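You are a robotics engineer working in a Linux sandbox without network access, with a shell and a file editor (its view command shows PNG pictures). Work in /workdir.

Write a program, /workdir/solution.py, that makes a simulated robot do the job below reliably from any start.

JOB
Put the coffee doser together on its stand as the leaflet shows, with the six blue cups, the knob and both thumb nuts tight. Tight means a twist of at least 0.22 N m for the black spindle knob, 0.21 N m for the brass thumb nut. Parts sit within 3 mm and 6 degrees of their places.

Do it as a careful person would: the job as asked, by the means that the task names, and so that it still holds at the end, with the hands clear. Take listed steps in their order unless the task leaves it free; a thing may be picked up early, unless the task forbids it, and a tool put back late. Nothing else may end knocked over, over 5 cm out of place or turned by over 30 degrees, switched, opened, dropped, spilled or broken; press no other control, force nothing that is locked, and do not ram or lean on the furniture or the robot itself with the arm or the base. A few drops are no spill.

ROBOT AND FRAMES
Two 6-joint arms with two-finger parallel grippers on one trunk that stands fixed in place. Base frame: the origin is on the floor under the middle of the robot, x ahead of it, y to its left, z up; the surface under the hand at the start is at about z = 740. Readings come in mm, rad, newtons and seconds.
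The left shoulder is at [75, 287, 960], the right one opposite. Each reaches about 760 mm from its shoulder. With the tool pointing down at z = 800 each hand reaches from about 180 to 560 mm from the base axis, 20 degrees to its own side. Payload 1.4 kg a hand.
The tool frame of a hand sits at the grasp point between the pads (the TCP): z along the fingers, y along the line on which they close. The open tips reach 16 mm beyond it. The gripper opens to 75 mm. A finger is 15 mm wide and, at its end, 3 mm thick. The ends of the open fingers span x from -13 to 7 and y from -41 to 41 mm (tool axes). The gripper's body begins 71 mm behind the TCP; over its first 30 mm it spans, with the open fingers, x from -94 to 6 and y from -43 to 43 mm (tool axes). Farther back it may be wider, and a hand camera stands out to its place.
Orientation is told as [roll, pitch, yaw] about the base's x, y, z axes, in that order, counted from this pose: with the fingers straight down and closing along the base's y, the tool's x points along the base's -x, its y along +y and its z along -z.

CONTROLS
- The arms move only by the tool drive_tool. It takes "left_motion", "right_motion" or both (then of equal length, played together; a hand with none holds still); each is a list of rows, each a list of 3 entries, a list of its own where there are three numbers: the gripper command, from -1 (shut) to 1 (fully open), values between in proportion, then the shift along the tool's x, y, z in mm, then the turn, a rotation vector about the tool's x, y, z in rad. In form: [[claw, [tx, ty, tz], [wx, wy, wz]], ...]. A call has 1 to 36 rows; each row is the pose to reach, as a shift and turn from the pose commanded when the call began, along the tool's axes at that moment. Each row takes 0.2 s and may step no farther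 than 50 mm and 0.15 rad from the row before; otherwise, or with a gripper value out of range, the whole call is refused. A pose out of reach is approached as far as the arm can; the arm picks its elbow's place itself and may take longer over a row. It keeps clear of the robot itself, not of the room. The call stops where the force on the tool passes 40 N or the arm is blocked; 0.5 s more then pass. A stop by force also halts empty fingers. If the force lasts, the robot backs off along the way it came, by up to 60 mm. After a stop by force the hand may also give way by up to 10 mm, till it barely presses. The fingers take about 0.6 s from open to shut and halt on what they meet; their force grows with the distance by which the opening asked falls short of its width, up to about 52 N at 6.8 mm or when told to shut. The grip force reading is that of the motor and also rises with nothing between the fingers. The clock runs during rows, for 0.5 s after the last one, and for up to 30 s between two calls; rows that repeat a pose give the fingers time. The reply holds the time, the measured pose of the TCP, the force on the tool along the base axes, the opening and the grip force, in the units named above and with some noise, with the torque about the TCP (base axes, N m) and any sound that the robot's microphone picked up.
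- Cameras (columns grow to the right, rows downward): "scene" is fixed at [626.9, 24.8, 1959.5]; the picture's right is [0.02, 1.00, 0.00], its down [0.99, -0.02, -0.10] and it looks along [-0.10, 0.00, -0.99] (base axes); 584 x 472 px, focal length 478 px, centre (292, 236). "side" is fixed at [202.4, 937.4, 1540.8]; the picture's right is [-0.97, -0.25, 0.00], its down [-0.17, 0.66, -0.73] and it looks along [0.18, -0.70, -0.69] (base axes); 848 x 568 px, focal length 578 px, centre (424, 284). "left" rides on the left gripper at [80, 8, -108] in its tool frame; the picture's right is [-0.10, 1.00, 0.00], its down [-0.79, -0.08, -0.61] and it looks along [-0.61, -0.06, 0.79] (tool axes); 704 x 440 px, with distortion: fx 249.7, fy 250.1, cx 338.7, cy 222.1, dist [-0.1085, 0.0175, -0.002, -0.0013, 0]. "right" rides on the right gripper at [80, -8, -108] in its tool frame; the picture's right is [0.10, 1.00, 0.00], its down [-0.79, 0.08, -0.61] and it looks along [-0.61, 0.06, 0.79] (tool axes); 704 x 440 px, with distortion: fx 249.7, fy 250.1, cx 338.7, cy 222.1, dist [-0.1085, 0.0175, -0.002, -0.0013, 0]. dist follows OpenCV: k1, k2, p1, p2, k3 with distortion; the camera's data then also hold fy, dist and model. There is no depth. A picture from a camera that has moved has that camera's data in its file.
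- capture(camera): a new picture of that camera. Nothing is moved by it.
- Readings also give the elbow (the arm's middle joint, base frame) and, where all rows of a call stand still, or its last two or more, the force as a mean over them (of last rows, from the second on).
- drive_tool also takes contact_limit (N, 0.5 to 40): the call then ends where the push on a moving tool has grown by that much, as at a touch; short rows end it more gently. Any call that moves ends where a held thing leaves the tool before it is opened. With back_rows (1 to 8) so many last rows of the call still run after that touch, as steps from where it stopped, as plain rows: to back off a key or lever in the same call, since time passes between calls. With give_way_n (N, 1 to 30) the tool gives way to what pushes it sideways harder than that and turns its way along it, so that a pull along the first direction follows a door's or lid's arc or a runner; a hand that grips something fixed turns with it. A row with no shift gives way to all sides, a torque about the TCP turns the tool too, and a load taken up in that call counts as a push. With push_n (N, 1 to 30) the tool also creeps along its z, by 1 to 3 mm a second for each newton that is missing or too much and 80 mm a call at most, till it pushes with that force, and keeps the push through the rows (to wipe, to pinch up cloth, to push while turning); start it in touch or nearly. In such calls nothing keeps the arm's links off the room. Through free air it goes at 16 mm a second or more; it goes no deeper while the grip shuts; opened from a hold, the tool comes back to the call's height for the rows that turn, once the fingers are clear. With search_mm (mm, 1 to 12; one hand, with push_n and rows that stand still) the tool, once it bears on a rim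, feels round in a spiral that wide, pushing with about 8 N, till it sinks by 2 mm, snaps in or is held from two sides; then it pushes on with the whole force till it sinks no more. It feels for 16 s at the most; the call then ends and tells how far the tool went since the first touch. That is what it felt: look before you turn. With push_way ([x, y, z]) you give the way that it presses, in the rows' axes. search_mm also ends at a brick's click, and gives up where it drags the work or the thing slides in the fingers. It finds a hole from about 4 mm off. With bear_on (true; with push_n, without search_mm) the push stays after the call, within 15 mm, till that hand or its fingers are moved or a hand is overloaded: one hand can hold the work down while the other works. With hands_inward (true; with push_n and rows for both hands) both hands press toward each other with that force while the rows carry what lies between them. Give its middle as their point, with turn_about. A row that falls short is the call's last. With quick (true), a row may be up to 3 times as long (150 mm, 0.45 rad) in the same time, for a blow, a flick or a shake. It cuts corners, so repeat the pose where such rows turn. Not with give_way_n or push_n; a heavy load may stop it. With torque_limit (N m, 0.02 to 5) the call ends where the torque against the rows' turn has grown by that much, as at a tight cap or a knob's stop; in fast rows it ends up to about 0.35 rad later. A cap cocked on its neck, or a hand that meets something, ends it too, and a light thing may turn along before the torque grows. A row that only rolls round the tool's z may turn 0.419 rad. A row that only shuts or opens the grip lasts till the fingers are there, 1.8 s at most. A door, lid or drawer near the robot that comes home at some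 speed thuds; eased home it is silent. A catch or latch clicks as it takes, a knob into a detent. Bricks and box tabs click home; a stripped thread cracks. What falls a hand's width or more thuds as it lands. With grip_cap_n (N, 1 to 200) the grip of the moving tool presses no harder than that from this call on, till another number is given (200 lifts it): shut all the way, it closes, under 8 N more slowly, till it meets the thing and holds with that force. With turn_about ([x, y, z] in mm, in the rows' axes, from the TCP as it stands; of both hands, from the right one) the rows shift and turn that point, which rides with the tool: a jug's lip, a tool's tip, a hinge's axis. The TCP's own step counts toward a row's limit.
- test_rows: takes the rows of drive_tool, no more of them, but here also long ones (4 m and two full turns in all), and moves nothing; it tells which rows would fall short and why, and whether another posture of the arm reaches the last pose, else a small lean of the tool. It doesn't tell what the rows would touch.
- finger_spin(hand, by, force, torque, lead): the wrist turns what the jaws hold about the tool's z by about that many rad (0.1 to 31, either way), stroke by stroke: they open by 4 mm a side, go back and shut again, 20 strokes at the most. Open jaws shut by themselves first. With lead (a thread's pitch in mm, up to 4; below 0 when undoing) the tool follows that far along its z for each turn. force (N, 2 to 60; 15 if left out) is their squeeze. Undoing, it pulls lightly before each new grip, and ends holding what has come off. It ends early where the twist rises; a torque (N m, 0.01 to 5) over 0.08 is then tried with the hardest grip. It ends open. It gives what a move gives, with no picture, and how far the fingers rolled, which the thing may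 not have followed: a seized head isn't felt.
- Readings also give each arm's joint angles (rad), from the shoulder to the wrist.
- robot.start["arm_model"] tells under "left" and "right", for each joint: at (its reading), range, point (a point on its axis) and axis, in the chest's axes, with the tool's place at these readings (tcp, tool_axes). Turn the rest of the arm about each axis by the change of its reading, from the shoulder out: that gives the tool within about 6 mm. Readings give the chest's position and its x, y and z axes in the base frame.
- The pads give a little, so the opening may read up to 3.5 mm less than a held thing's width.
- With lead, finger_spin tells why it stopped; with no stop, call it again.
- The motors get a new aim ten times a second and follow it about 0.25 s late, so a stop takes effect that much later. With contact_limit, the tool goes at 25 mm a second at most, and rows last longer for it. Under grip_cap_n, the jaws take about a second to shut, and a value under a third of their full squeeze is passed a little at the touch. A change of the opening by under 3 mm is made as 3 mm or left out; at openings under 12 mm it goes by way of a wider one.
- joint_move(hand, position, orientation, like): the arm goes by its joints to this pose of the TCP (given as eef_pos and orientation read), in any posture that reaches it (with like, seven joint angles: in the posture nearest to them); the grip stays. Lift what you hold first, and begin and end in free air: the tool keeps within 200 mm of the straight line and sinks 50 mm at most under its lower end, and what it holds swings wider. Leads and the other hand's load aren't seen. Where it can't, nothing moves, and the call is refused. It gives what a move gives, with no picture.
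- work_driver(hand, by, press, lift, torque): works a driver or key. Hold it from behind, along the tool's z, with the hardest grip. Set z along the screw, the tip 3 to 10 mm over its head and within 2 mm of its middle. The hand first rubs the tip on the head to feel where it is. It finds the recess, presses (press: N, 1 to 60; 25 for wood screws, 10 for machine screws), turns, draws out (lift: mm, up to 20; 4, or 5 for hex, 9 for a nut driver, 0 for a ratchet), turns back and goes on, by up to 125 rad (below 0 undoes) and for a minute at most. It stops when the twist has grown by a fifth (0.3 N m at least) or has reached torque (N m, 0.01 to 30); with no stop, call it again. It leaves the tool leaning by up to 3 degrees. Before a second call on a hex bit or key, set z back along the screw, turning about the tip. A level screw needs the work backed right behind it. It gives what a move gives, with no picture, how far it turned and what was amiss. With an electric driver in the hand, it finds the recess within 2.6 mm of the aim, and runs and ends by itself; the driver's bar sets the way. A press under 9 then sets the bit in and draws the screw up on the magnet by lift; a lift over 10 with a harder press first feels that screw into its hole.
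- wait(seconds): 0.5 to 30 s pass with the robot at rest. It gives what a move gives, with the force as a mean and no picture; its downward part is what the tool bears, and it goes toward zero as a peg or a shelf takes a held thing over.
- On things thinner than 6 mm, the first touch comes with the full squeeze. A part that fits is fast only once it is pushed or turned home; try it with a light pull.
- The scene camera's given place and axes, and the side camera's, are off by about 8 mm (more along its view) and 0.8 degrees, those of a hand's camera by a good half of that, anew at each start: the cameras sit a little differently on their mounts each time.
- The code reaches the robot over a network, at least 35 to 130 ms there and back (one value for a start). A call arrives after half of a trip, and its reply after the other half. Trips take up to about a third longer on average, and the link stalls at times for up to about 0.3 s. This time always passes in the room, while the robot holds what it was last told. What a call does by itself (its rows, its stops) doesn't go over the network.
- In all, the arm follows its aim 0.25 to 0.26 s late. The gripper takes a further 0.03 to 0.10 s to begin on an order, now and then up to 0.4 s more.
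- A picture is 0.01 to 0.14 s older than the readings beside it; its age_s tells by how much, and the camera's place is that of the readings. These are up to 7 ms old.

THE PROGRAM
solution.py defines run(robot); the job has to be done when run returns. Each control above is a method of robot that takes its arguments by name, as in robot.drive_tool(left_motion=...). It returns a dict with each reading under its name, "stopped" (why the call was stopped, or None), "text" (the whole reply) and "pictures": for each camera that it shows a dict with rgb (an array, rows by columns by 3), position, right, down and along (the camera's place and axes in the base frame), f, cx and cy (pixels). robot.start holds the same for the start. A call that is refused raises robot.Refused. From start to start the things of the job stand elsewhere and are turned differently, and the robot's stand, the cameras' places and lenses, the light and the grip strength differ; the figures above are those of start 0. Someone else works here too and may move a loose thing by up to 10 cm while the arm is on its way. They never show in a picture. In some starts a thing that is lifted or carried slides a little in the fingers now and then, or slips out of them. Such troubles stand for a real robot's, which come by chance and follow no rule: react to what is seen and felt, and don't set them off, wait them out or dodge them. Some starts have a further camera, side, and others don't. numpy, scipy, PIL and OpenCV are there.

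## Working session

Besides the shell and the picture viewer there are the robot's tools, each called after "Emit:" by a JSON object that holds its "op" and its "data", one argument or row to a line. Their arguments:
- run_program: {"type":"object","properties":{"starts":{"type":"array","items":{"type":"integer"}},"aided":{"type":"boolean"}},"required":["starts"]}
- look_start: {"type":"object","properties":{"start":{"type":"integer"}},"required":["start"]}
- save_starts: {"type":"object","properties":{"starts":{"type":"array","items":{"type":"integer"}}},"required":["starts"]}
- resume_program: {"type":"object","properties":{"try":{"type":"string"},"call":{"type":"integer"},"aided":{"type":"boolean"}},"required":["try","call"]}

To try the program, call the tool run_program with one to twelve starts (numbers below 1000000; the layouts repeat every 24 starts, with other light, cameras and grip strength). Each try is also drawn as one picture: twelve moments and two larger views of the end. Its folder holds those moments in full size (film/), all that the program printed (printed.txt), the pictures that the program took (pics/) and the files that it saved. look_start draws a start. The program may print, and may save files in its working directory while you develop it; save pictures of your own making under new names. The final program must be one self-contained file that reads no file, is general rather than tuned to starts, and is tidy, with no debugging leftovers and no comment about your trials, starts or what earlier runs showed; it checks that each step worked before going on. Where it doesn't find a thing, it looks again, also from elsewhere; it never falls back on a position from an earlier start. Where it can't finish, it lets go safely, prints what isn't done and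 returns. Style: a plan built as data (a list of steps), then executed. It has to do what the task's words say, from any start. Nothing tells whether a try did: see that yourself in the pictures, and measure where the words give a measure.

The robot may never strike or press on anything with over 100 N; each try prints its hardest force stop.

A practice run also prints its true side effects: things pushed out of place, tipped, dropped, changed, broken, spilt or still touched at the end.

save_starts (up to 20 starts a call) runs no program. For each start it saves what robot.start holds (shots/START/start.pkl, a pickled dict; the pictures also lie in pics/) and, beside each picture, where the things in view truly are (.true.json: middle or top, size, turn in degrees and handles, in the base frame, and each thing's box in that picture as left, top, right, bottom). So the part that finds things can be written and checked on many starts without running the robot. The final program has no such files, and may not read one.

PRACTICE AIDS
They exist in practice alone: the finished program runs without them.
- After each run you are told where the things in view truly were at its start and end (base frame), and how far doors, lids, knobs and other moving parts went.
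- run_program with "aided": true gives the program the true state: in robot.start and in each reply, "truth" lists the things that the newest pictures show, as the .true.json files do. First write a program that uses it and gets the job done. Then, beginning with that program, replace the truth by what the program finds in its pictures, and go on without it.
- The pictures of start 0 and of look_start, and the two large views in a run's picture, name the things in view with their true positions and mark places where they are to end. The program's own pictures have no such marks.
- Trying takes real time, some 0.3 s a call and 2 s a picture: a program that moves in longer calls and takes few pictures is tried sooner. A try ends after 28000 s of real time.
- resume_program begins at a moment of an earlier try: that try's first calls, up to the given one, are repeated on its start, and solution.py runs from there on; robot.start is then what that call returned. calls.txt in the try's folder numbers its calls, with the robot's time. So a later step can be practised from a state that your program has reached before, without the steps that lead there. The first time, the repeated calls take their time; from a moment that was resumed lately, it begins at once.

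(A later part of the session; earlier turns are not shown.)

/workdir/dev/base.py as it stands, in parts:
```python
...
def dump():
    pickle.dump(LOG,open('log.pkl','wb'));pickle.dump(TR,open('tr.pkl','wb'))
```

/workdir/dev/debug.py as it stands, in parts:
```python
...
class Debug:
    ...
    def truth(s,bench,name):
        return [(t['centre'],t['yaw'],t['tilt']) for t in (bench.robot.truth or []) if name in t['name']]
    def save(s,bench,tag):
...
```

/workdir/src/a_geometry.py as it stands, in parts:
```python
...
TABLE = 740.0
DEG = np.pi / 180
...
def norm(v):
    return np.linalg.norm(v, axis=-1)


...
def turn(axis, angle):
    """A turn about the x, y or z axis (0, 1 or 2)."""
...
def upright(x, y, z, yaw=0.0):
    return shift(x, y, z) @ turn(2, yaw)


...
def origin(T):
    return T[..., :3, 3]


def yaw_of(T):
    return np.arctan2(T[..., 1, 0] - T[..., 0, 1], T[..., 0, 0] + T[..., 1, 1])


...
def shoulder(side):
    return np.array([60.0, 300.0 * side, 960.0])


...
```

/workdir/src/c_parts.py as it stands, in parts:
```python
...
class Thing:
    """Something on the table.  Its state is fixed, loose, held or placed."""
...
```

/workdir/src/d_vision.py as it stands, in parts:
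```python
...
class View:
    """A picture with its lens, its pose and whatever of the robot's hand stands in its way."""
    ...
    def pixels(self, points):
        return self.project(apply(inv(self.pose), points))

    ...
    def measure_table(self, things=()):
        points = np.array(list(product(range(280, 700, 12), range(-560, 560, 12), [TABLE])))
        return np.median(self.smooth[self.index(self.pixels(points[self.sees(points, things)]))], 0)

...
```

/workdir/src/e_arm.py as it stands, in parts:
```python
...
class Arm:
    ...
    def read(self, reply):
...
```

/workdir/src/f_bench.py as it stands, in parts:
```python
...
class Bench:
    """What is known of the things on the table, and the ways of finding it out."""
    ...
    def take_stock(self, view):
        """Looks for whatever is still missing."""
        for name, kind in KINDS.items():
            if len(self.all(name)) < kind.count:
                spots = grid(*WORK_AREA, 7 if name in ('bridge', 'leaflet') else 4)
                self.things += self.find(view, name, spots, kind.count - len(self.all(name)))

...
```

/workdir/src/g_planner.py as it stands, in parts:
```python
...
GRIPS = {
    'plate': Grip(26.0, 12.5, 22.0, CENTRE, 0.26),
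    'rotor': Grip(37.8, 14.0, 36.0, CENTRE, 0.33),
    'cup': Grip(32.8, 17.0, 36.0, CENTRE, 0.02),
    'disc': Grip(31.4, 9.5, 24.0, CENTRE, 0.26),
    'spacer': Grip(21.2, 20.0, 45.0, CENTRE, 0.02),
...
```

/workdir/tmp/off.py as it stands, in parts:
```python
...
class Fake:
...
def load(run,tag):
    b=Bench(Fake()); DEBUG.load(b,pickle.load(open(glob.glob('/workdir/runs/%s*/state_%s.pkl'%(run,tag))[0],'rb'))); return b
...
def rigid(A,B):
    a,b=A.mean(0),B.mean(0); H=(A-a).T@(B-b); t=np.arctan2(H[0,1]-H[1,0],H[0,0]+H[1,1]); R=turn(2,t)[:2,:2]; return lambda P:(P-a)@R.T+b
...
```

```bash
cd /workdir && cat src/i_handling.py dev/debug.py dev/build.py dev/lib.py tmp/common.py tmp/e7.py tmp/e8.py tmp/e3.py tmp/off.py tmp/v1.py
```

```text
# ---------------------------------------------------------------- taking and placing

def raised(T, height):
    return shift(z=height) @ T


def choose(bench, thing, goal, rise):
    things, grasps = bench.others(thing), []
    for arm in bench.arms:
        at_start = grasp_costs(arm, thing.name, thing.pose, things, 30)
        grasps.append(best_grasp(arm, thing.name, at_start, grasp_costs(arm, thing.name, goal, things, rise), goal))
    return min(grasps, key=lambda grasp: grasp.cost)


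def set_fingers(arm, opening, rows=3):
    arm.send([arm.aim] * rows, [opening] * rows)


def pick(bench, thing, grasp):
    arm, grip = grasp.arm, GRIPS[thing.name]
    arm.opening = min(grip.width + 24, OPEN)
    travel(bench, arm, within_reach(arm, raised(thing.pose @ grasp.hold, thing.high - grip.tip + 35)))
    yaw = yaw_of(thing.pose)
    bench.look(arm)
    if not thing.kind.period:
        thing.pose = upright(*origin(thing.pose), yaw)
    point = apply(inv(grasp.hold), [(0, 0, grip.tip)])[0]
    arm.drive(arm.line(raised(thing.pose @ grasp.hold, thing.high - grip.tip + 5), 12), grip.width + 12)
    arm.drive(arm.line(raised(thing.pose @ grasp.hold, 2), 7))
    bench.look(arm, doubts={thing: spread(1, 1, 0, 0, 0, 0.02)})
    print('   settle', arm.settle(thing.pose @ grasp.hold, point, 1.0, 4), between(arm.pose(), thing.pose @ grasp.hold) * [1, 1, 1, 1e3, 1e3, 1e3])  #dbg
    set_fingers(arm, 0.0, 5)
    print('   gap', arm.gap, arm.reply[arm.hand + '_grasp_force'])  #dbg
    thing.state, arm.held, arm.hold = 'held', thing, inv(thing.pose) @ arm.pose()
    bench.look(arm)
    print('   hold', between(grasp.hold, arm.hold) * [1, 1, 1, 1e3, 1e3, 1e3])  #dbg
    arm.load = grip.mass
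    arm.drive(arm.line(within_reach(arm, raised(arm.pose(), 45)), 10))
    print('   lag', (arm.aim - arm.q - FRICTION * arm.drag) * 1e3, arm.reply[arm.hand + '_ft_force'], arm.gap)  #dbg


def part_pose(arm):
    return arm.pose() @ inv(arm.hold)


def wiggle(arm, part, radius, twist, force, rows=20):
    """Presses the held part down while it circles round this pose and turns to and fro."""
    u = np.arange(1, rows + 1) / rows
    a, size = 2 * np.pi * u * rows / 8, np.minimum(1.3 * u + 0.2, 1) * (u < 0.95)
    poses = shift(radius * size * np.cos(a), radius * size * np.sin(a)) @ part @ turn(2, twist * size * np.sin(0.7 * a))
    arm.drive(arm.joints_for(poses @ arm.hold), wrench=[0, 0, -force, 0, 0, 0])


def misfit(arm, goal):
    return between(goal, part_pose(arm))


def bring(bench, arm, goal, mouth):
    """Carries the held part to just above the level, `mouth` mm over its goal, where it first meets something."""
    hold = arm.hold  #dbg
    travel(bench, arm, raised(goal, mouth + 18) @ arm.hold)
    bench.look(arm)
    arm.drive(arm.line(raised(goal, mouth + 4) @ arm.hold, 5))
    bench.look(arm)
    print('   slid', between(hold, arm.hold) * [1, 1, 1, 1e3, 1e3, 1e3])  #dbg


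def lower(bench, arm, goal, twist, within=1.2):
    """Lowers the held part into its place.  Where it hangs, it is wiggled, or lifted and set down a little aside."""
    aside, stuck, random = np.zeros(2), 0, np.random.default_rng(0)
    for _ in range(60):
        miss = misfit(arm, goal)
        print('   at', miss[:3], miss[3:] * 1e3, arm.reply[arm.hand + '_ft_force'], arm.gap)  #dbg
        if miss[2] < within:
            return
        level = max(miss[2] - 10, -3)
        target = shift(*aside) @ goal @ turn(2, twist * np.sin(2.1 * stuck) * min(stuck / 4, 1))
        arm.drive(arm.line(raised(target, level) @ arm.hold, 3, raised(target, miss[2]) @ arm.hold), wrench=np.zeros(6))
        height = misfit(arm, goal)[2]
        if height < within or height - level < 4:
            aside = aside * 0.5
            continue
        bench.look(arm)
        stuck, miss = stuck + 1, misfit(arm, goal)
        print('   stuck', miss * [1, 1, 1, 1e3, 1e3, 1e3], aside)  #dbg
        if stuck > 18:
            break
        if stuck % 3 == 2:
            wiggle(arm, raised(goal, miss[2] - 1), 2.0 + 0.15 * stuck, twist, 1.5)
            if misfit(arm, goal)[2] < miss[2] - 2:
                continue
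        aside = np.clip(aside - 0.5 * miss[:2], -2.5, 2.5) + random.normal(size=2) * min(0.15 * stuck, 1.0)
        arm.drive(arm.line(shift(*aside, miss[2] + 3) @ goal @ arm.hold, 3), wrench=np.zeros(6))
    raise Trouble(f'the {arm.held.name} does not go in')


def let_go(bench, arm, state):
    thing, pose = arm.held, arm.pose()
    thing.pose, thing.state = part_pose(arm), state
    arm.held, arm.load = None, 0.0
    arm.drive([arm.q], rest=0)
    set_fingers(arm, GRIPS[thing.name].width + 10)
    arm.drive(arm.line(within_reach(arm, raised(pose, thing.high - GRIPS[thing.name].tip + 25)), 10))
import pickle,os,time,sys
np.set_printoptions(precision=1,suppress=True,linewidth=200)
class Counting:
    def __init__(s,robot): s._r=robot; s.n=0; s.start=robot.start; s.Refused=robot.Refused; s.truth=None; s.t=0
    def __getattr__(s,k):
        f=getattr(s._r,k)
        def g(**kw):
            s.n+=1; r=f(**kw)
            if r.get('truth'): s.truth=r['truth']
            s.t=r.get('t',s.t)
            if k=='capture': s.pic=r['pictures'][kw['camera']]
            t=r.get('text','')
            odd=[l for l in t.split('\n') if l and not l.startswith(('t:','left_','right_','chest')) and 'joints allow' not in l]
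            if odd and k!='capture': print('   [%d %s] %s'%(s.n,k,' | '.join(odd)[:400]))
            return r
        return g
class Debug:
    looks=[];drives=[]
    def drive(s,arm,start,path,wrench):
        s.drives.append(dict(n=arm.robot.n,hand=arm.hand,start=start,path=path,q=arm.q,aim=arm.aim,drag=arm.drag,load=arm.load,bias=arm.bias,wrench=wrench,F=np.r_[arm.reply[arm.hand+'_ft_force'],arm.reply[arm.hand+'_moment']],held=arm.held and arm.held.name))
        pickle.dump(s.drives,open('drives.pkl','wb'))
    def look(s,bench,arm,view,predicted):
        r=bench.robot; d=between(predicted,view.pose)
        sup=' '.join('%s%.2f'%(t.name[:3],v) for t,v in view.support.items() if t.state!='loose' or norm(t.middle()-origin(arm.pose()))<100)
        print('   look#%d %s d'%(r.n,arm.hand[0]),d[:3],d[3:]*1e3,sup)
        s.looks.append(dict(n=r.n,hand=arm.hand,pose=view.pose,mount=arm.mount,gap=arm.gap,q=arm.q,load=arm.load,things=[(t.name,t.pose,t.state) for t in bench.things],pic={k:v for k,v in r.pic.items() if k!='rgb'},truth=r.truth))
        pickle.dump(s.looks,open('looks.pkl','wb'))
    def truth(s,bench,name):
        return [(t['centre'],t['yaw'],t['tilt']) for t in (bench.robot.truth or []) if name in t['name']]
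    def save(s,bench,tag):
        robot=bench.robot
        bench.robot=None
        for a in bench.arms: a.robot=None
        try:
            import copyreg
            st=dict(things=[(t.name,t.pose,t.state) for t in bench.things],tc=bench.table_colours,arms=[{k:(bench.things.index(v) if k=='held' and v else v) for k,v in a.__dict__.items() if k not in('reply','robot')} for a in bench.arms],n=robot.n)
            pickle.dump(st,open('state_%s.pkl'%tag,'wb')); print('== state',tag,'call',robot.n,'t',robot.t)
        finally:
            bench.robot=robot
            for a in bench.arms: a.robot=robot
    def load(s,bench,st):
        bench.things=[]
        for n,p,state in st['things']:
            t=Thing(n,p);t.state=state;bench.things.append(t)
        bench.table_colours=st['tc']
        for a,d in zip(bench.arms,st['arms']):
            a.__dict__.update(d)
            if d['held'] is not None: a.held=bench.things[d['held']]
        bench.robot.n=st['n']
DEBUG=Debug()
import sys,glob
src=''.join(open(f).read() for f in sorted(glob.glob('/workdir/src/*.py')))
for extra in sys.argv[1:]: src+='\n\n'+open(extra).read()
open('/workdir/solution.py','w').write(src)
compile(src,'solution.py','exec')
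import glob,sys,pickle,json,time
sys.path.insert(0,'/workdir/dev')
for _f in sorted(glob.glob('/workdir/src/*.py')): exec(compile(open(_f).read(),_f,'exec'))
from mont import mont
np.set_printoptions(precision=2,suppress=True,linewidth=190)
NAMES={'white wear plate':'plate','cup rotor':'rotor','blue dosing cup':'cup','gold top disc':'disc','black spacer':'spacer','hopper bridge':'bridge','clear hopper':'hopper','hopper lid':'lid','black spindle knob':'knob','brass thumb nut':'nut'}
def truth(s):
    seen={}
    for f in glob.glob(f'/workdir/shots/{s%24}/pics/*.true.json'):
        for t in json.load(open(f))['things']: seen[(t['name'],tuple(t['centre']))]=t
    return [(NAMES[n],np.array(c),t['yaw']) for (n,c),t in seen.items()]
def draw(view,things,scale=1.5,crop=None,label=False,gamma=0.7):
    im=(255*(view.rgb/255.)**gamma).astype(np.uint8)
    im=cv2.resize(im,None,fx=scale,fy=scale,interpolation=cv2.INTER_CUBIC)
    for t in things:
        P,_=visible_edges(view,t,things)
        if not len(P): continue
        uv=np.round((view.pixels(apply(t.pose,P))+.5)*scale-.5).astype(int)
        col=(255,0,255) if t.state=='held' else (255,255,0)
        for u,v in uv: im[v:v+(2 if scale>=2.5 else 1),u:u+2]=col
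        if label: cv2.putText(im,t.name,tuple(int(a) for a in uv.max(0)),0,.4,(255,0,0))
    if crop: im=im[int(crop[1]*scale):int(crop[3]*scale),int(crop[0]*scale):int(crop[2]*scale)]
    return np.ascontiguousarray(im)
def grab(bench,thing,goal,mouth):
    g=choose(bench,thing,goal,mouth+20)
    print('**',thing.name,g.arm.hand,'cost %.1f lean %.0f yaw %.0f -> %.0f'%(g.cost,np.degrees(np.arccos(-g.hold[2,2])),wrap(yaw_of(thing.pose@g.hold@DOWN))/DEG,wrap(yaw_of(g.goal@g.hold@DOWN))/DEG))
    pick(bench,thing,g); bring(bench,g.arm,g.goal,mouth); return g
def fit(bench,thing,goal,mouth,twist=0):
    g=grab(bench,thing,goal,mouth); lower(bench,g.arm,g.goal,twist); let_go(bench,g.arm,'placed')
    thing.pose=goal
    bench.look(g.arm); print('   end',between(goal,thing.pose)*[1,1,1,1e3,1e3,1e3],DEBUG.truth(bench,thing.name)[:6])

def resume(robot,run,tag):
    bench=Bench(Counting(robot)); DEBUG.load(bench,pickle.load(open('/workdir/runs/%s/state_%s.pkl'%(run,tag),'rb'))); return bench
def run(robot):
    bench=Bench(Counting(robot)); prepare(bench); DEBUG.save(bench,'ready')
    S=bench.one('stand').pose
    fit(bench,bench.one('plate'),raised(S,45),84,2*DEG)
    fit(bench,bench.one('rotor'),raised(S,55),74,4*DEG)
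    fit(bench,bench.one('disc'),raised(S,91),38,4*DEG); DEBUG.save(bench,'disc')
    for post in POSTS:
        fit(bench,bench.all('spacer','loose')[0],S@shift(*post,58),70); DEBUG.save(bench,'spacer%d'%post[1])
    fit(bench,bench.one('bridge'),S@shift(52,0,103)@turn(2,np.pi/2),25,0.5*DEG); DEBUG.save(bench,'bridge')
    g=grab(bench,bench.all('nut','loose')[0],S@shift(52,97,115),13); DEBUG.save(bench,'nut')
def run(robot):
    bench=resume(robot,'016_start0','nut'); arm=bench.arms[0]; nut=arm.held
    S=bench.one('stand').pose; seat=S@shift(52,97,115)
    def at(s): print('   ',s,misfit(arm,seat)[:3],between(seat,part_pose(arm)@turn(2,-yaw_of(inv(seat)@part_pose(arm))))[3:]*1e3,'yaw %.1f'%(yaw_of(arm.pose()@DOWN)/DEG),'lag',(arm.aim-arm.q-arm.bias)*1e3,arm.reply['left_ft_force'],arm.reply['left_moment'],arm.gap)
    bench.look(arm)
    arm.hold=turn(2,-yaw_of(arm.hold@DOWN))@arm.hold; hold=arm.hold
    a0,a1=35*DEG,-75*DEG
    P=lambda z,a:seat@shift(z=z)@turn(2,a)@hold
    print(joint_margin(arm.joints_for(P(10,np.linspace(a0,a1,8)))),clearance(arm,arm.joints_for(P(0,np.linspace(a0,a1,8))),38,bench.others(nut)).min(1))
    arm.drive(arm.line(P(17,a0),10)); bench.look(arm); at('over'); hold=turn(2,-yaw_of(arm.hold@DOWN))@arm.hold; arm.hold=hold
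    for z in (13,9,6):
        arm.drive(arm.line(P(z,a0),2),wrench=np.zeros(6)); at('down')
    bench.look(arm); at('looked'); hold=turn(2,-yaw_of(arm.hold@DOWN))@arm.hold; arm.hold=hold
    z=misfit(arm,seat)[2]; DEBUG.save(bench,'on')
    for k in range(30):
        u=eased(16); stopped=False
        try: arm.drive(arm.joints_for(P(z-0.4*u,a0+(a1-a0)*u)),0,wrench=[0,0,-1,0,0,0],torque_limit=0.2)
        except Trouble as e: stopped=True; print(e)
        at('turned')
        if stopped:
            arm.send([arm.aim]*4,[0]*4); at('still')
        arm.held=None; nut.state='placed'; nut.pose=part_pose(arm)
        arm.drive([arm.q],rest=0,wrench=np.zeros(6)); set_fingers(arm,38)
        if stopped: q=arm.q; arm.anchor(); print('anchor',(arm.q-q)*1e3)
        b=yaw_of(inv(seat)@arm.pose()@DOWN)
        arm.drive(arm.joints_for(P(z,b+(a0-b)*u)))
        z-=0.4
        if k%3==2 or stopped:
            nut.pose=raised(seat,z)
            bench.look(arm,doubts={nut:spread(.5,.5,2,.02,.02,0)}); print('   nut',k,between(seat,nut.pose)[:3],tilt_of(nut.pose))
            z=between(seat,nut.pose)[2]
        set_fingers(arm,0,4)
        if stopped and z<1.5: break
    DEBUG.save(bench,'seated'); at('shut')
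    for i in range(1,16):
        try: arm.drive(arm.joints_for(P(z,np.array([a0-0.02*i-0.002*i*i]))),0,wrench=np.zeros(6),rest=5); at('step')
        except Trouble as e: print(e); break
def run(robot):
    bench=Bench(Counting(robot))
    out=sys.stdout; sys.stdout=open('log.txt','w')
    try: prepare(bench); DEBUG.save(bench,'ready')
    finally: sys.stdout.flush(); sys.stdout=out
    print([(n,len(bench.all(n))) for n,k in KINDS.items() if k.count and len(bench.all(n))!=k.count])
exec(open('/workdir/dev/lib.py').read())
exec(open('/workdir/dev/debug.py').read())
np.set_printoptions(precision=2,suppress=True,linewidth=190)
class Fake:
    def __init__(s,start=0): s.start=pickle.load(open(f'/workdir/shots/{start}/start.pkl','rb')); s.n=0
def load(run,tag):
    b=Bench(Fake()); DEBUG.load(b,pickle.load(open(glob.glob('/workdir/runs/%s*/state_%s.pkl'%(run,tag))[0],'rb'))); return b
from PIL import Image
def views(run):
    d=glob.glob('/workdir/runs/%s*'%run)[0]
    looks=pickle.load(open(d+'/looks.pkl','rb'))
    files={}
    for f in sorted(glob.glob(d+'/pics/*.json')):
        if 'true' in f: continue
        j=json.load(open(f)); files[tuple(np.round(j['position'],1))]=f[:-5]+'.png'
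    for L in looks:
        f=files.get(tuple(np.round(L['pic']['position'],1)))
        if not f: continue
        v=View({**L['pic'],'rgb':np.array(Image.open(f).convert('RGB'))}); v.pose=L['pose']; v.mount=L['mount']; v.gap=L['gap']
        th=[]
        for n,p,s in L['things']:
            t=Thing(n,p);t.state=s;th.append(t)
        v.table_colour=v.measure_table(th); v.n=L['n']; v.L=L
        yield v,th
def rigid(A,B):
    a,b=A.mean(0),B.mean(0); H=(A-a).T@(B-b); t=np.arctan2(H[0,1]-H[1,0],H[0,0]+H[1,1]); R=turn(2,t)[:2,:2]; return lambda P:(P-a)@R.T+b
def compare(things,s):
    T=truth(s); pairs=[]
    for n,c,yaw in T:
        t=min([t for t in things if t.name==n],key=lambda t:norm(origin(t.pose)[:2]-c[:2])); pairs.append((n,c,yaw,t))
    f=rigid(np.array([origin(p[3].pose)[:2] for p in pairs]),np.array([p[1][:2] for p in pairs]))
    return [(n,norm(f(origin(t.pose)[:2])-c[:2]),wrap(yaw_of(t.pose)-(yaw+90*(n!='bridge'))*DEG,t.kind.period)/DEG if t.kind.period else 0) for n,c,yaw,t in pairs]
exec(open('/workdir/tmp/off.py').read())
run=sys.argv[1]; want=[int(a) for a in sys.argv[2].split(',')]; sc=float(sys.argv[3]) if len(sys.argv)>3 else 1.2
crop=eval(sys.argv[4]) if len(sys.argv)>4 else None
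ims=[]
for v,th in views(run):
    if v.n in want: ims.append(draw(v,[t for t in th if t.name not in('platform','leaflet')],sc,crop))
n=2 if len(ims)>1 else 1
while len(ims)%n: ims.append(0*ims[0])
Image.fromarray(np.vstack([np.hstack(ims[i:i+n]) for i in range(0,len(ims),n)])).save('/workdir/tmp/a.png')
```

View /workdir/start0/pics/000_scene.png

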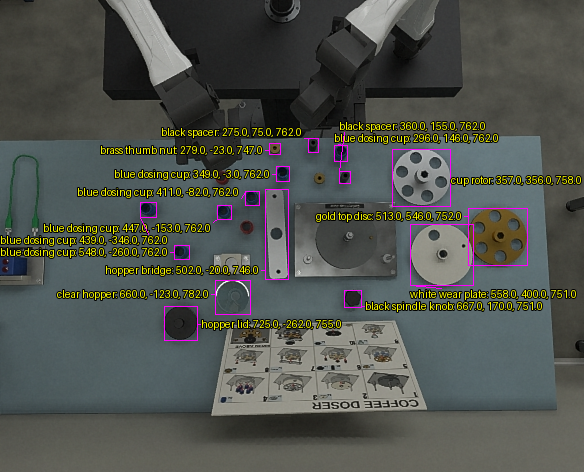

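View /workdir/start0/pics/000_side.png

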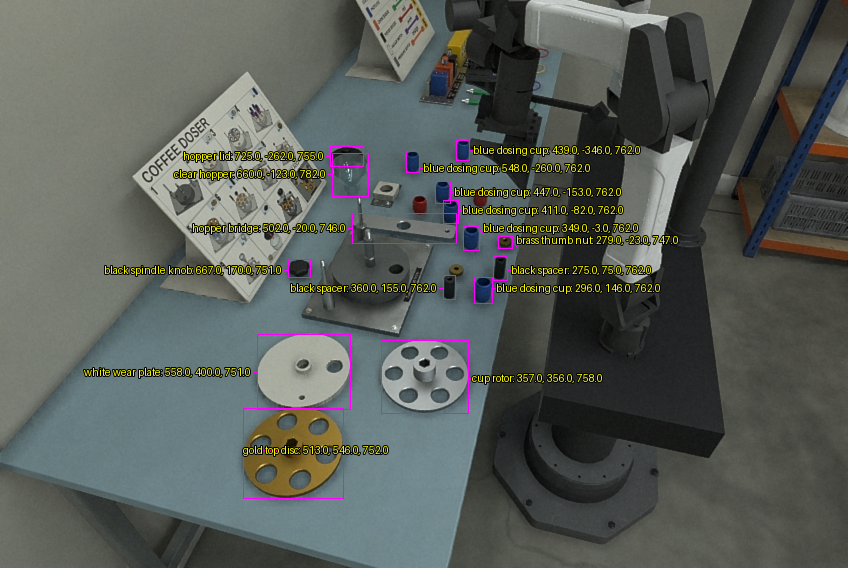

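```bash
cd /workdir && ls runs runs/019_start49 runs/019_start49/pics tmp dev; cat runs/019_start66/log.txt; cat runs/019_start49/log.txt; python3 -c "
import json;print(json.dumps(json.load(open('shots/1/pics/000_scene.true.json')))[:3500])"
```

```text
dev:
ba.py
base.py
build.py
debug.py
ed.py
kin.py
lib.py
mont.py
plot.py
shapes.py
vis.py

runs:
003_start0
004_start0
005_start0
006_start12
007_start0
008_start0
009_start0
010_start0
011_start0
012_start0
013_start0
014_start0
015_start0
016_start0
017_start0
018_start0
019_start49
019_start50
019_start51
019_start54
019_start55
019_start56
019_start60
019_start61
019_start62
019_start66
019_start67
019_start70

runs/019_start49:
calls.txt
drives.pkl
film
film.png
log.txt
looks.pkl
pics
printed.txt
solution.py
state_ready.pkl

runs/019_start49/pics:
000_left.json
000_left.png
000_right.json
000_right.png
000_scene.json
000_scene.png
000_side.json
000_side.png
007_scene.json
007_scene.png
010_right.json
010_right.png
012_right.json
012_right.png
015_right.json
015_right.png
017_right.json
017_right.png
020_right.json
020_right.png
023_right.json
023_right.png
025_right.json
025_right.png
031_left.json
031_left.png
033_left.json
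033_left.png
036_left.json
036_left.png
038_left.json
038_left.png
041_left.json
041_left.png
044_left.json
044_left.png
046_left.json
046_left.png

tmp:
M0.pkl
a.png
a1.py
b.png
b1.py
b2.py
b3.py
b4.py
ba.pkl
ba2.pkl
ba3.pkl
c.png
c1.py
common.py
d1.py
e1.py
e2.py
e3.py
e4.py
e5.py
e6.py
e7.py
e8.py
f1.py
f2.py
g1.py
g2.py
g3.py
g4.py
h1.py
h2.py
k.py
k2.py
m.png
m2.png
objs.pkl
off.py
p1.py
p2.py
p4
r1.py
r2.py
r3.py
r4.py
r5.py
r6.py
r7.py
scenes0.png
scenes1.png
scenes2.png
scenes3.png
v1.py
   find stand [(np.float64(1.62), [567.6, 53.0, 740.0])]
   find leaflet [(np.float64(1.96), [767.3, 17.7, 740.0])]
   find plate [(np.float64(2.52), [629.7, 318.1, 740.0])]
   find disc [(np.float64(2.41), [526.6, 455.9, 740.0])]
   find rotor [(np.float64(2.23), [426.1, 252.5, 740.0])]
   find bridge [(np.float64(2.53), [588.2, -126.5, 740.0])]
   find lid [(np.float64(2.48), [784.6, -314.0, 740.0])]
   find holder [(np.float64(1.27), [630.9, -236.0, 740.0])]
   find cup [(np.float64(2.62), [370.7, -22.8, 740.0]), (np.float64(2.61), [411.6, -120.2, 740.0]), (np.float64(2.56), [570.9, -408.3, 740.0]), (np.float64(2.54), [349.2, -289.8, 740.0]), (np.float64(2.51), [487.1, -321.0, 740.0]), (np.float64(2.48), [420.7, -407.8, 740.0])]
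   find red cup [(np.float64(2.66), [536.6, -196.7, 740.0]), (np.float64(2.59), [408.6, -261.0, 740.0])]
   find knob [(np.float64(2.8), [699.2, 75.2, 740.0])]
   find nut [(np.float64(2.45), [440.7, 8.9, 740.0]), (np.float64(2.33), [310.3, -23.9, 740.0])]
   find spacer [(np.float64(2.48), [403.6, 126.1, 740.0]), (np.float64(2.38), [441.5, 72.1, 740.0])]
   find hopper [(np.float64(1.5), [403.1, 256.9, 740.0])]
   mount [-2.7  0.1 -6.1 -2.8 -3.1 -0.9]
   look#7 r d [ 4.9 -6.7  4. ] [-31.1  47.8  -9.4] sta0.71 spi0.46
   look#9 r d [-4.  -2.8 -8. ] [ 0.9 -0.4  4.9] sta0.69 spi0.43
   look#11 r d [ 0.9 -1.6 -1.4] [-1.7  7.3  4.9] sta0.31 spi0.33
   look#13 r d [-3.   0.6  0.9] [  3.1 -10.   -4.9] sta0.69 spi0.45
   look#15 r d [0.9 1.3 1.1] [ 1.3 -3.4  1.7] sta0.69 spi0.31
   look#17 r d [1.1 1.4 0.1] [-0.8 -0.6  0.2] sta0.67 spi0.44
   look#19 r d [ 0.5 -0.3  1.2] [-1.6 -1.3  2. ] sta0.69 spi0.37
   mount [ 2.4 -2.2 -3.2 -4.  -4.3  2.8]
   look#23 l d [-15.9 -12.2  -9.3] [ -22.  -106.4   30.2] sta0.65 spi0.36
   look#25 l d [ 6.1 -0.9  8.9] [ 14.3 -12.6 -20.5] sta0.17 spi0.24
   [26 drive_tool] stops so far: 1 | stopped in row 11 (left hand): the arm was blocked; the commanded pose is now the measured one
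   find stand [(np.float64(1.64), [503.1, 84.6, 740.0])]
   find leaflet [(np.float64(2.05), [715.6, 147.7, 740.0])]
   find plate [(np.float64(2.59), [539.5, 291.8, 740.0])]
   find disc [(np.float64(2.34), [418.4, 478.9, 740.0])]
   find rotor [(np.float64(2.3), [331.5, 267.3, 740.0])]
   find bridge [(np.float64(2.75), [488.7, -99.2, 740.0])]
   find lid [(np.float64(2.34), [484.2, -327.0, 740.0])]
   find holder [(np.float64(2.15), [564.6, -206.4, 740.0])]
   find cup [(np.float64(2.61), [642.9, -215.1, 740.0]), (np.float64(2.58), [341.1, -158.7, 740.0]), (np.float64(2.53), [308.9, -330.5, 740.0]), (np.float64(2.52), [665.9, -95.2, 740.0]), (np.float64(2.49), [387.0, -410.4, 740.0]), (np.float64(1.97), [381.9, -20.5, 740.0])]
   find red cup [(np.float64(2.64), [343.6, -231.0, 740.0]), (np.float64(2.58), [471.7, -166.2, 740.0])]
   find knob [(np.float64(2.6), [315.8, 22.3, 740.0])]
   find nut [(np.float64(2.47), [297.7, -69.2, 740.0]), (np.float64(2.37), [378.7, 103.2, 740.0])]
   find spacer [(np.float64(2.55), [286.7, -127.3, 740.0]), (np.float64(2.52), [282.0, 74.4, 740.0])]
   find hopper [(np.float64(1.55), [317.4, 223.6, 740.0]), (np.float64(1.29), [563.1, -208.4, 746.0])]
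   mount [ 2.1  6.5 -1.7  1.2 -5.8 -6.4]
   look#7 r d [ -9.5 -28.8   2. ] [-15.5  46.1   8.9] sta0.76 spi0.56
   look#9 r d [-1.5 -1.8 -6. ] [3.1 0.2 8.6] sta0.75 spi0.56
   look#11 r d [-0.1  0.4 -2.3] [-13.7  11.7  -0.9] sta0.65 spi0.60
   look#13 r d [-1.3 -1.4  0.7] [ 8.  -6.7  6.5] sta0.75 spi0.54
   look#15 r d [ 1.   0.9 -0. ] [ 3.  -2.5  0.1] sta0.77 spi0.59
   look#17 r d [-0.7 -1.5 -0.7] [-0.1 -1.5 -1.7] sta0.78 spi0.62
   look#19 r d [ 1.3 -0.9  0.4] [0.3 0.  6.7] sta0.76 spi0.51
   mount [-2.3  0.5 -5.7  0.1 -5.3  2.6]
   look#23 l d [-13.3 -23.6   3.2] [ 42.3 -13.1 -17.9] sta0.74 spi0.53
   look#25 l d [-4.8  1.7 -3. ] [  4.5 -15.1   5.8] sta0.68 spi0.57
   look#27 l d [ 0.  -0.9  5.2] [ -0.5 -18.8   2.3] sta0.75 spi0.52
   look#29 l d [-0.7 -1.1 -1.1] [ -0.5 -11.9   1.1] sta0.75 spi0.65
   look#31 l d [ 0.1  1.  -1.4] [-2.3 -3.8 -0.1] sta0.68 spi0.67
   look#33 l d [-0.2  0.4  0.5] [-0.2 -4.3  1.2] sta0.69 spi0.36
   look#35 l d [0.1 0.3 0.8] [ 3.4  1.8 -1.5] sta0.75 spi0.55
== state ready call 35 t 92.3
{"time_s": 0.0, "things": [{"name": "white wear plate", "centre": [556.0, 313.0, 751.0], "size": [156.0, 156.0, 22.0], "yaw": 179.0, "tilt": 0, "foot_top_z": [740.0, 762.0], "box": [282, 324, 352, 396]}, {"name": "cup rotor", "centre": [347.0, 288.0, 758.0], "size": [148.0, 148.0, 36.0], "yaw": -96.0, "tilt": 0, "foot_top_z": [740.0, 776.0], "box": [340, 256, 405, 319]}, {"name": "blue dosing cup", "centre": [397.0, 2.0, 762.0], "size": [33.0, 33.0, 44.0], "yaw": 63.0, "tilt": 0, "foot_top_z": [740.0, 784.0], "box": [262, 208, 277, 226]}, {"name": "blue dosing cup", "centre": [323.0, -308.0, 762.0], "size": [33.0, 33.0, 44.0], "yaw": 24.0, "tilt": 0, "foot_top_z": [740.0, 784.0], "box": [196, 106, 210, 124]}, {"name": "blue dosing cup", "centre": [657.0, -194.0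, 762.0], "size": [33.0, 33.0, 44.0], "yaw": 146.0, "tilt": 0, "foot_top_z": [740.0, 784.0], "box": [123, 227, 140, 244]}, {"name": "blue dosing cup", "centre": [401.0, -388.0, 762.0], "size": [33.0, 33.0, 44.0], "yaw": -119.0, "tilt": 0, "foot_top_z": [740.0, 784.0], "box": [151, 106, 166, 124]}, {"name": "blue dosing cup", "centre": [681.0, -74.0, 762.0], "size": [33.0, 33.0, 44.0], "yaw": 116.0, "tilt": 0, "foot_top_z": [740.0, 784.0], "box": [149, 269, 166, 286]}, {"name": "blue dosing cup", "centre": [357.0, -137.0, 762.0], "size": [33.0, 33.0, 44.0], "yaw": 98.0, "tilt": 0, "foot_top_z": [740.0, 784.0], "box": [233, 159, 248, 177]}, {"name": "gold top disc", "centre": [436.0, 502.0, 752.0], "size": [148.0, 148.0, 24.0], "yaw": -99.0, "tilt": 0, "foot_top_z": [740.0, 764.0], "box": [383, 348, 451, 417]}, {"name": "black spacer", "centre": [302.0, -106.0, 762.0], "size": [22.0, 22.0, 45.0], "yaw": 38.0, "tilt": 0, "foot_top_z": [740.0, 785.0], "box": [261, 153, 271, 169]}, {"name": "black spacer", "centre": [297.0, 95.0, 762.0], "size": [22.0, 22.0, 45.0], "yaw": -161.0, "tilt": 0, "foot_top_z": [740.0, 785.0], "box": [322, 207, 332, 222]}, {"name": "hopper bridge", "centre": [503.0, -78.0, 746.0], "size": [228.0, 46.0, 12.0], "yaw": 0.0, "tilt": 0, "foot_top_z": [740.0, 752.0], "box": [173, 189, 254, 265]}, {"name": "clear hopper", "centre": [640.0, 24.0, 782.0], "size": [81.0, 81.0, 84.0], "yaw": -66.0, "tilt": 0, "foot_top_z": [740.0, 824.0], "box": [177, 270, 215, 308]}, {"name": "hopper lid", "centre": [498.0, -305.0, 755.0], "size": [84.0, 84.0, 31.0], "yaw": -136.0, "tilt": 0, "foot_top_z": [740.0, 771.0], "box": [135, 148, 169, 180]}, {"name": "black spindle knob", "centre": [332.0, 44.0, 751.0], "size": [41.0, 41.0, 22.0], "yaw": 2.0, "tilt": 0, "foot_top_z":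 [740.0, 762.0], "box": [292, 202, 310, 220]}, {"name": "brass thumb nut", "centre": [312.0, -48.0, 747.0], "size": [28.0, 28.0, 15.0], "yaw": 58.0, "tilt": 0, "foot_top_z": [740.0, 755.0], "box": [274, 175, 286, 188]}]}
```

```bash
cd /workdir && cat > tmp/h3.py <<'E'
exec(open('/workdir/tmp/off.py').read())
ims=[]
for d in sorted(glob.glob('/workdir/runs/019_*')):
    s=int(d.split('start')[1])
    f=sorted(glob.glob(d+'/pics/*_scene.png'))[1]
    j=json.load(open(f[:-4]+'.json')); v=View({**j,'rgb':np.array(Image.open(f).convert('RGB'))})
    c=[c for n,c,y in truth(s) if n=='hopper'][0]
    u,w=v.pixels(c[None])[0].astype(int)
    im=v.rgb[w-40:w+40,u-40:u+40]
    im=(255*(im/255.)**0.7).astype(np.uint8)
    im=cv2.resize(im,None,fx=4,fy=4,interpolation=cv2.INTER_CUBIC); cv2.putText(im,str(s)+' '+str(c),(3,14),0,.5,(255,255,0)); ims.append(im)
Image.fromarray(np.vstack([np.hstack(ims[i:i+4]) for i in range(0,12,4)])).save('tmp/a.png')
E
python3 tmp/h3.py
```

```text
(no output)
```

View /workdir/tmp/a.png

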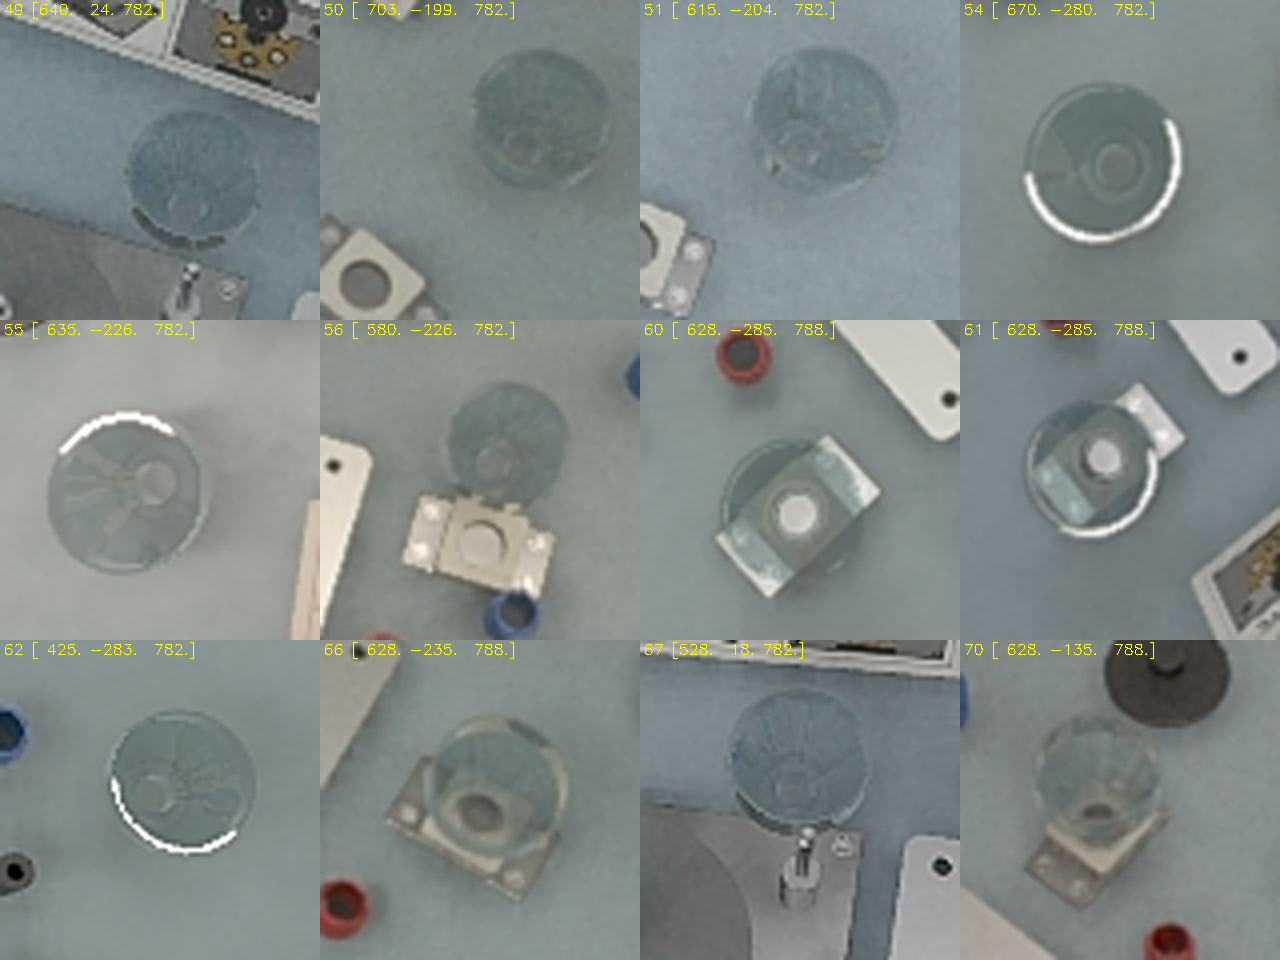

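```bash
cd /workdir && cat > tmp/lay.py <<'E'
exec(open('/workdir/tmp/off.py').read())
import io,contextlib
L={}
for s in range(24):
    st=pickle.load(open(f'shots/{s}/start.pkl','rb'))
    b=Bench(Fake(s)); v=View(st['pictures']['scene']); v.table_colour=v.measure_table()
    b.things.append(Thing('platform',np.eye(4)))
    with contextlib.redirect_stdout(io.StringIO()): b.take_stock(v)
    T=truth(s); pairs=[]
    for n,c,yaw in T:
        cand=[t for t in b.things if t.name==n]
        if cand:
            t=min(cand,key=lambda t:norm(origin(t.pose)[:2]-c[:2]))
            if norm(origin(t.pose)[:2]-c[:2])<45 and n!='hopper': pairs.append((origin(t.pose)[:2],c[:2]))
    A,B=map(np.array,zip(*pairs)); f=rigid(A,B); rot=np.arctan2(*(f(np.array([1.,0]))-f(np.zeros(2)))[::-1])
    out=[]
    for t in b.things:
        if t.name in('stand','leaflet','holder','red cup') or (t.name=='nut' and not any(n=='nut' and norm(f(origin(t.pose)[:2])-c[:2])<15 for n,c,y in T)):
            p=turn(2,rot)@t.pose; p[:2,3]=f(origin(t.pose)[:2]); out.append((t.name,p))
    for n,c,yaw in T:
        h=Thing(n,np.eye(4)).high
        out.append((n,upright(c[0],c[1],TABLE+(6 if n=='hopper' and c[2]>785 else 0),(yaw+90*(n!='bridge'))*DEG)))
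    L[s]=out
    d={n:p for n,p in out}
    print(s,len(out),'stand',origin(d['stand'])[:2].round(),round(yaw_of(d['stand'])/DEG,1),'bridge',origin(d['bridge'])[:2],round(yaw_of(d['bridge'])/DEG),'hop',origin(d['hopper']),'holder' in d,'far',[(n,int(min(norm((origin(p)-shoulder(k))[:2]) for k in(1,-1)))) for n,p in out if n in GRIPS and min(norm((origin(p)-shoulder(k))[:2]) for k in(1,-1))>650])
pickle.dump(L,open('tmp/layouts.pkl','wb'))
E
python3 tmp/lay.py; python3 -c "
import pickle,numpy as np
for s in (0,1,2,13,14): 
    st=pickle.load(open(f'/workdir/shots/{s}/start.pkl','rb')); print(s,st['chest position'],st['chest axes'][0])
print(st['arm_model']['left'])"
```

```text
0 22 stand [518. 155.] -0.1 bridge [502. -20.] 3 hop [ 660. -123.  740.] True far [('lid', 666)]
1 22 stand [518. 104.] -0.2 bridge [503. -78.] 0 hop [640.  24. 740.] True far [('cup', 660)]
2 20 stand [519. 105.] -0.4 bridge [486. -77.] 2 hop [ 703. -199.  740.] True far [('hopper', 650)]
0 [-0.1, 0.1, 960.1] [1.0, 0.0004, 0.0]
1 [-0.1, -0.1, 959.9] [1.0, 0.0, 0.0]
2 [0.0, -0.1, 960.1] [1.0, 0.0004, 0.0]
13 [-0.1, 0.2, 959.9] [1.0, 0.0, 0.0]
14 [0.1, -0.0, 960.0] [1.0, 0.0, 0.0]
{'at': [0.48101, 0.1789, 0.0, 1.49016, 1.46625, 1.57725, 0.47892], 'range': [[-2.58309, 3.01942], [-1.53589, 2.05949], [0.0, 0.0], [0.03491, 3.05433], [-1.53589, 1.53589], [0.03491, 3.10669], [-2.05949, 2.05949]], 'point': [[60.0, 300.0, -40.9], [77.7, 290.7, 0.0], [77.7, 290.7, 0.0], [119.4, 269.0, 259.8], [340.7, 153.5, 295.5], [376.2, 135.0, 221.7], [341.5, 153.4, 186.2]], 'axis': [[0.0, 0.0, -1.0], [0.4626, 0.8866, 0.0], [0.0, 0.0, 0.0], [0.4626, 0.8866, 0.0], [0.4626, 0.8866, 0.0], [0.8865, -0.4626, 0.0063], [-0.0086, -0.0028, 1.0]], 'slides': [False, False, False, False, False, False, False], 'tcp': [298.6, 153.9,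 54.8], 'tool_axes': [[-1.0, 0.0021, -0.0086], [0.002, 1.0, 0.0028], [0.0086, 0.0028, -1.0]]}Traceback (most recent call last):
  File "/workdir/tmp/lay.py", line 25, in <module>
    print(s,len(out),'stand',origin(d['stand'])[:2].round(),round(yaw_of(d['stand'])/DEG,1),'bridge',origin(d['bridge'])[:2],round(yaw_of(d['bridge'])/DEG),'hop',origin(d['hopper']),'holder' in d,'far',[(n,int(min(norm((origin(p)-shoulder(k))[:2]) for k in(1,-1)))) for n,p in out if n in GRIPS and min(norm((origin(p)-shoulder(k))[:2]) for k in(1,-1))>650])
                                    ~^^^^^^^^^
KeyError: 'stand'
```

```bash
cd /workdir && sed -i "s/^L={}/L={}; SURE['stand']=0.7; SURE['holder']=0.8/" tmp/lay.py && python3 tmp/lay.py
```

```text
0 22 stand [518. 155.] -0.1 bridge [502. -20.] 3 hop [ 660. -123.  740.] True far [('lid', 666)]
1 22 stand [518. 104.] -0.2 bridge [503. -78.] 0 hop [640.  24. 740.] True far [('cup', 660)]
2 20 stand [519. 105.] -0.4 bridge [486. -77.] 2 hop [ 703. -199.  740.] True far [('hopper', 650)]
3 22 stand [468. 154.] 0.2 bridge [472. -36.] 1 hop [ 615. -204.  740.] True far []
4 22 stand [519. 207.] 0.1 bridge [503.  22.] 0 hop [578. -85. 746.] True far []
5 22 stand [519.   6.] -0.1 bridge [ 508. -184.] 2 hop [ 578. -285.  746.] True far [('spacer', 656)]
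6 22 stand [471.   8.] 0.0 bridge [ 453. -178.] 0 hop [ 670. -280.  740.] True far []
7 21 stand [470. 155.] 0.0 bridge [441. -29.] 0 hop [ 635. -226.  740.] True far []
8 21 stand [467.  53.] 0.1 bridge [ 453. -128.] 0 hop [ 580. -226.  740.] True far []
9 22 stand [467. 105.] 0.1 bridge [531. -81.] -176 hop [ 528. -185.  746.] True far []
10 20 stand [518.   4.] -0.3 bridge [ 529. -179.] -6 hop [ 458. -334.  740.] True far [('nut', 679)]
11 22 stand [470.  56.] -0.3 bridge [ 519. -130.] 5 hop [ 580. -244.  740.] True far []
12 22 stand [569.   6.] -0.1 bridge [ 543. -167.] -2 hop [ 628. -285.  746.] True far [('cup', 654)]
13 22 stand [569.   5.] -0.4 bridge [ 537. -172.] -4 hop [ 628. -285.  746.] True far [('lid', 696)]
14 22 stand [517. 155.] -0.4 bridge [483. -38.] 1 hop [ 425. -283.  740.] True far [('nut', 651), ('cup', 715)]
15 22 stand [468.   4.] 0.2 bridge [ 459. -185.] 0 hop [ 583. -282.  740.] True far []
16 21 stand [469.   6.] 0.0 bridge [ 409. -185.] -1 hop [ 466. -372.  740.] True far []
17 22 stand [468.  54.] -0.2 bridge [ 453. -128.] 0 hop [ 629. -327.  740.] True far []
18 21 stand [568.  55.] 0.1 bridge [ 588. -125.] 1 hop [ 628. -235.  746.] True far [('lid', 724), ('knob', 679)]
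19 22 stand [418. 106.] -0.2 bridge [402. -72.] 0 hop [528.  18. 740.] True far []
20 20 stand [518. 105.] 0.1 bridge [502. -74.] 0 hop [664.  74. 740.] True far [('cup', 677)]
21 21 stand [471. 159.] -0.1 bridge [443. -33.] -2 hop [ 620. -209.  740.] True far []
22 22 stand [569. 155.] -0.2 bridge [562. -24.] -1 hop [ 628. -135.  746.] True far [('cup', 722)]
23 22 stand [519. 106.] -0.1 bridge [480. -73.] -2 hop [673. -32. 740.] True far [('hopper', 669)]
```

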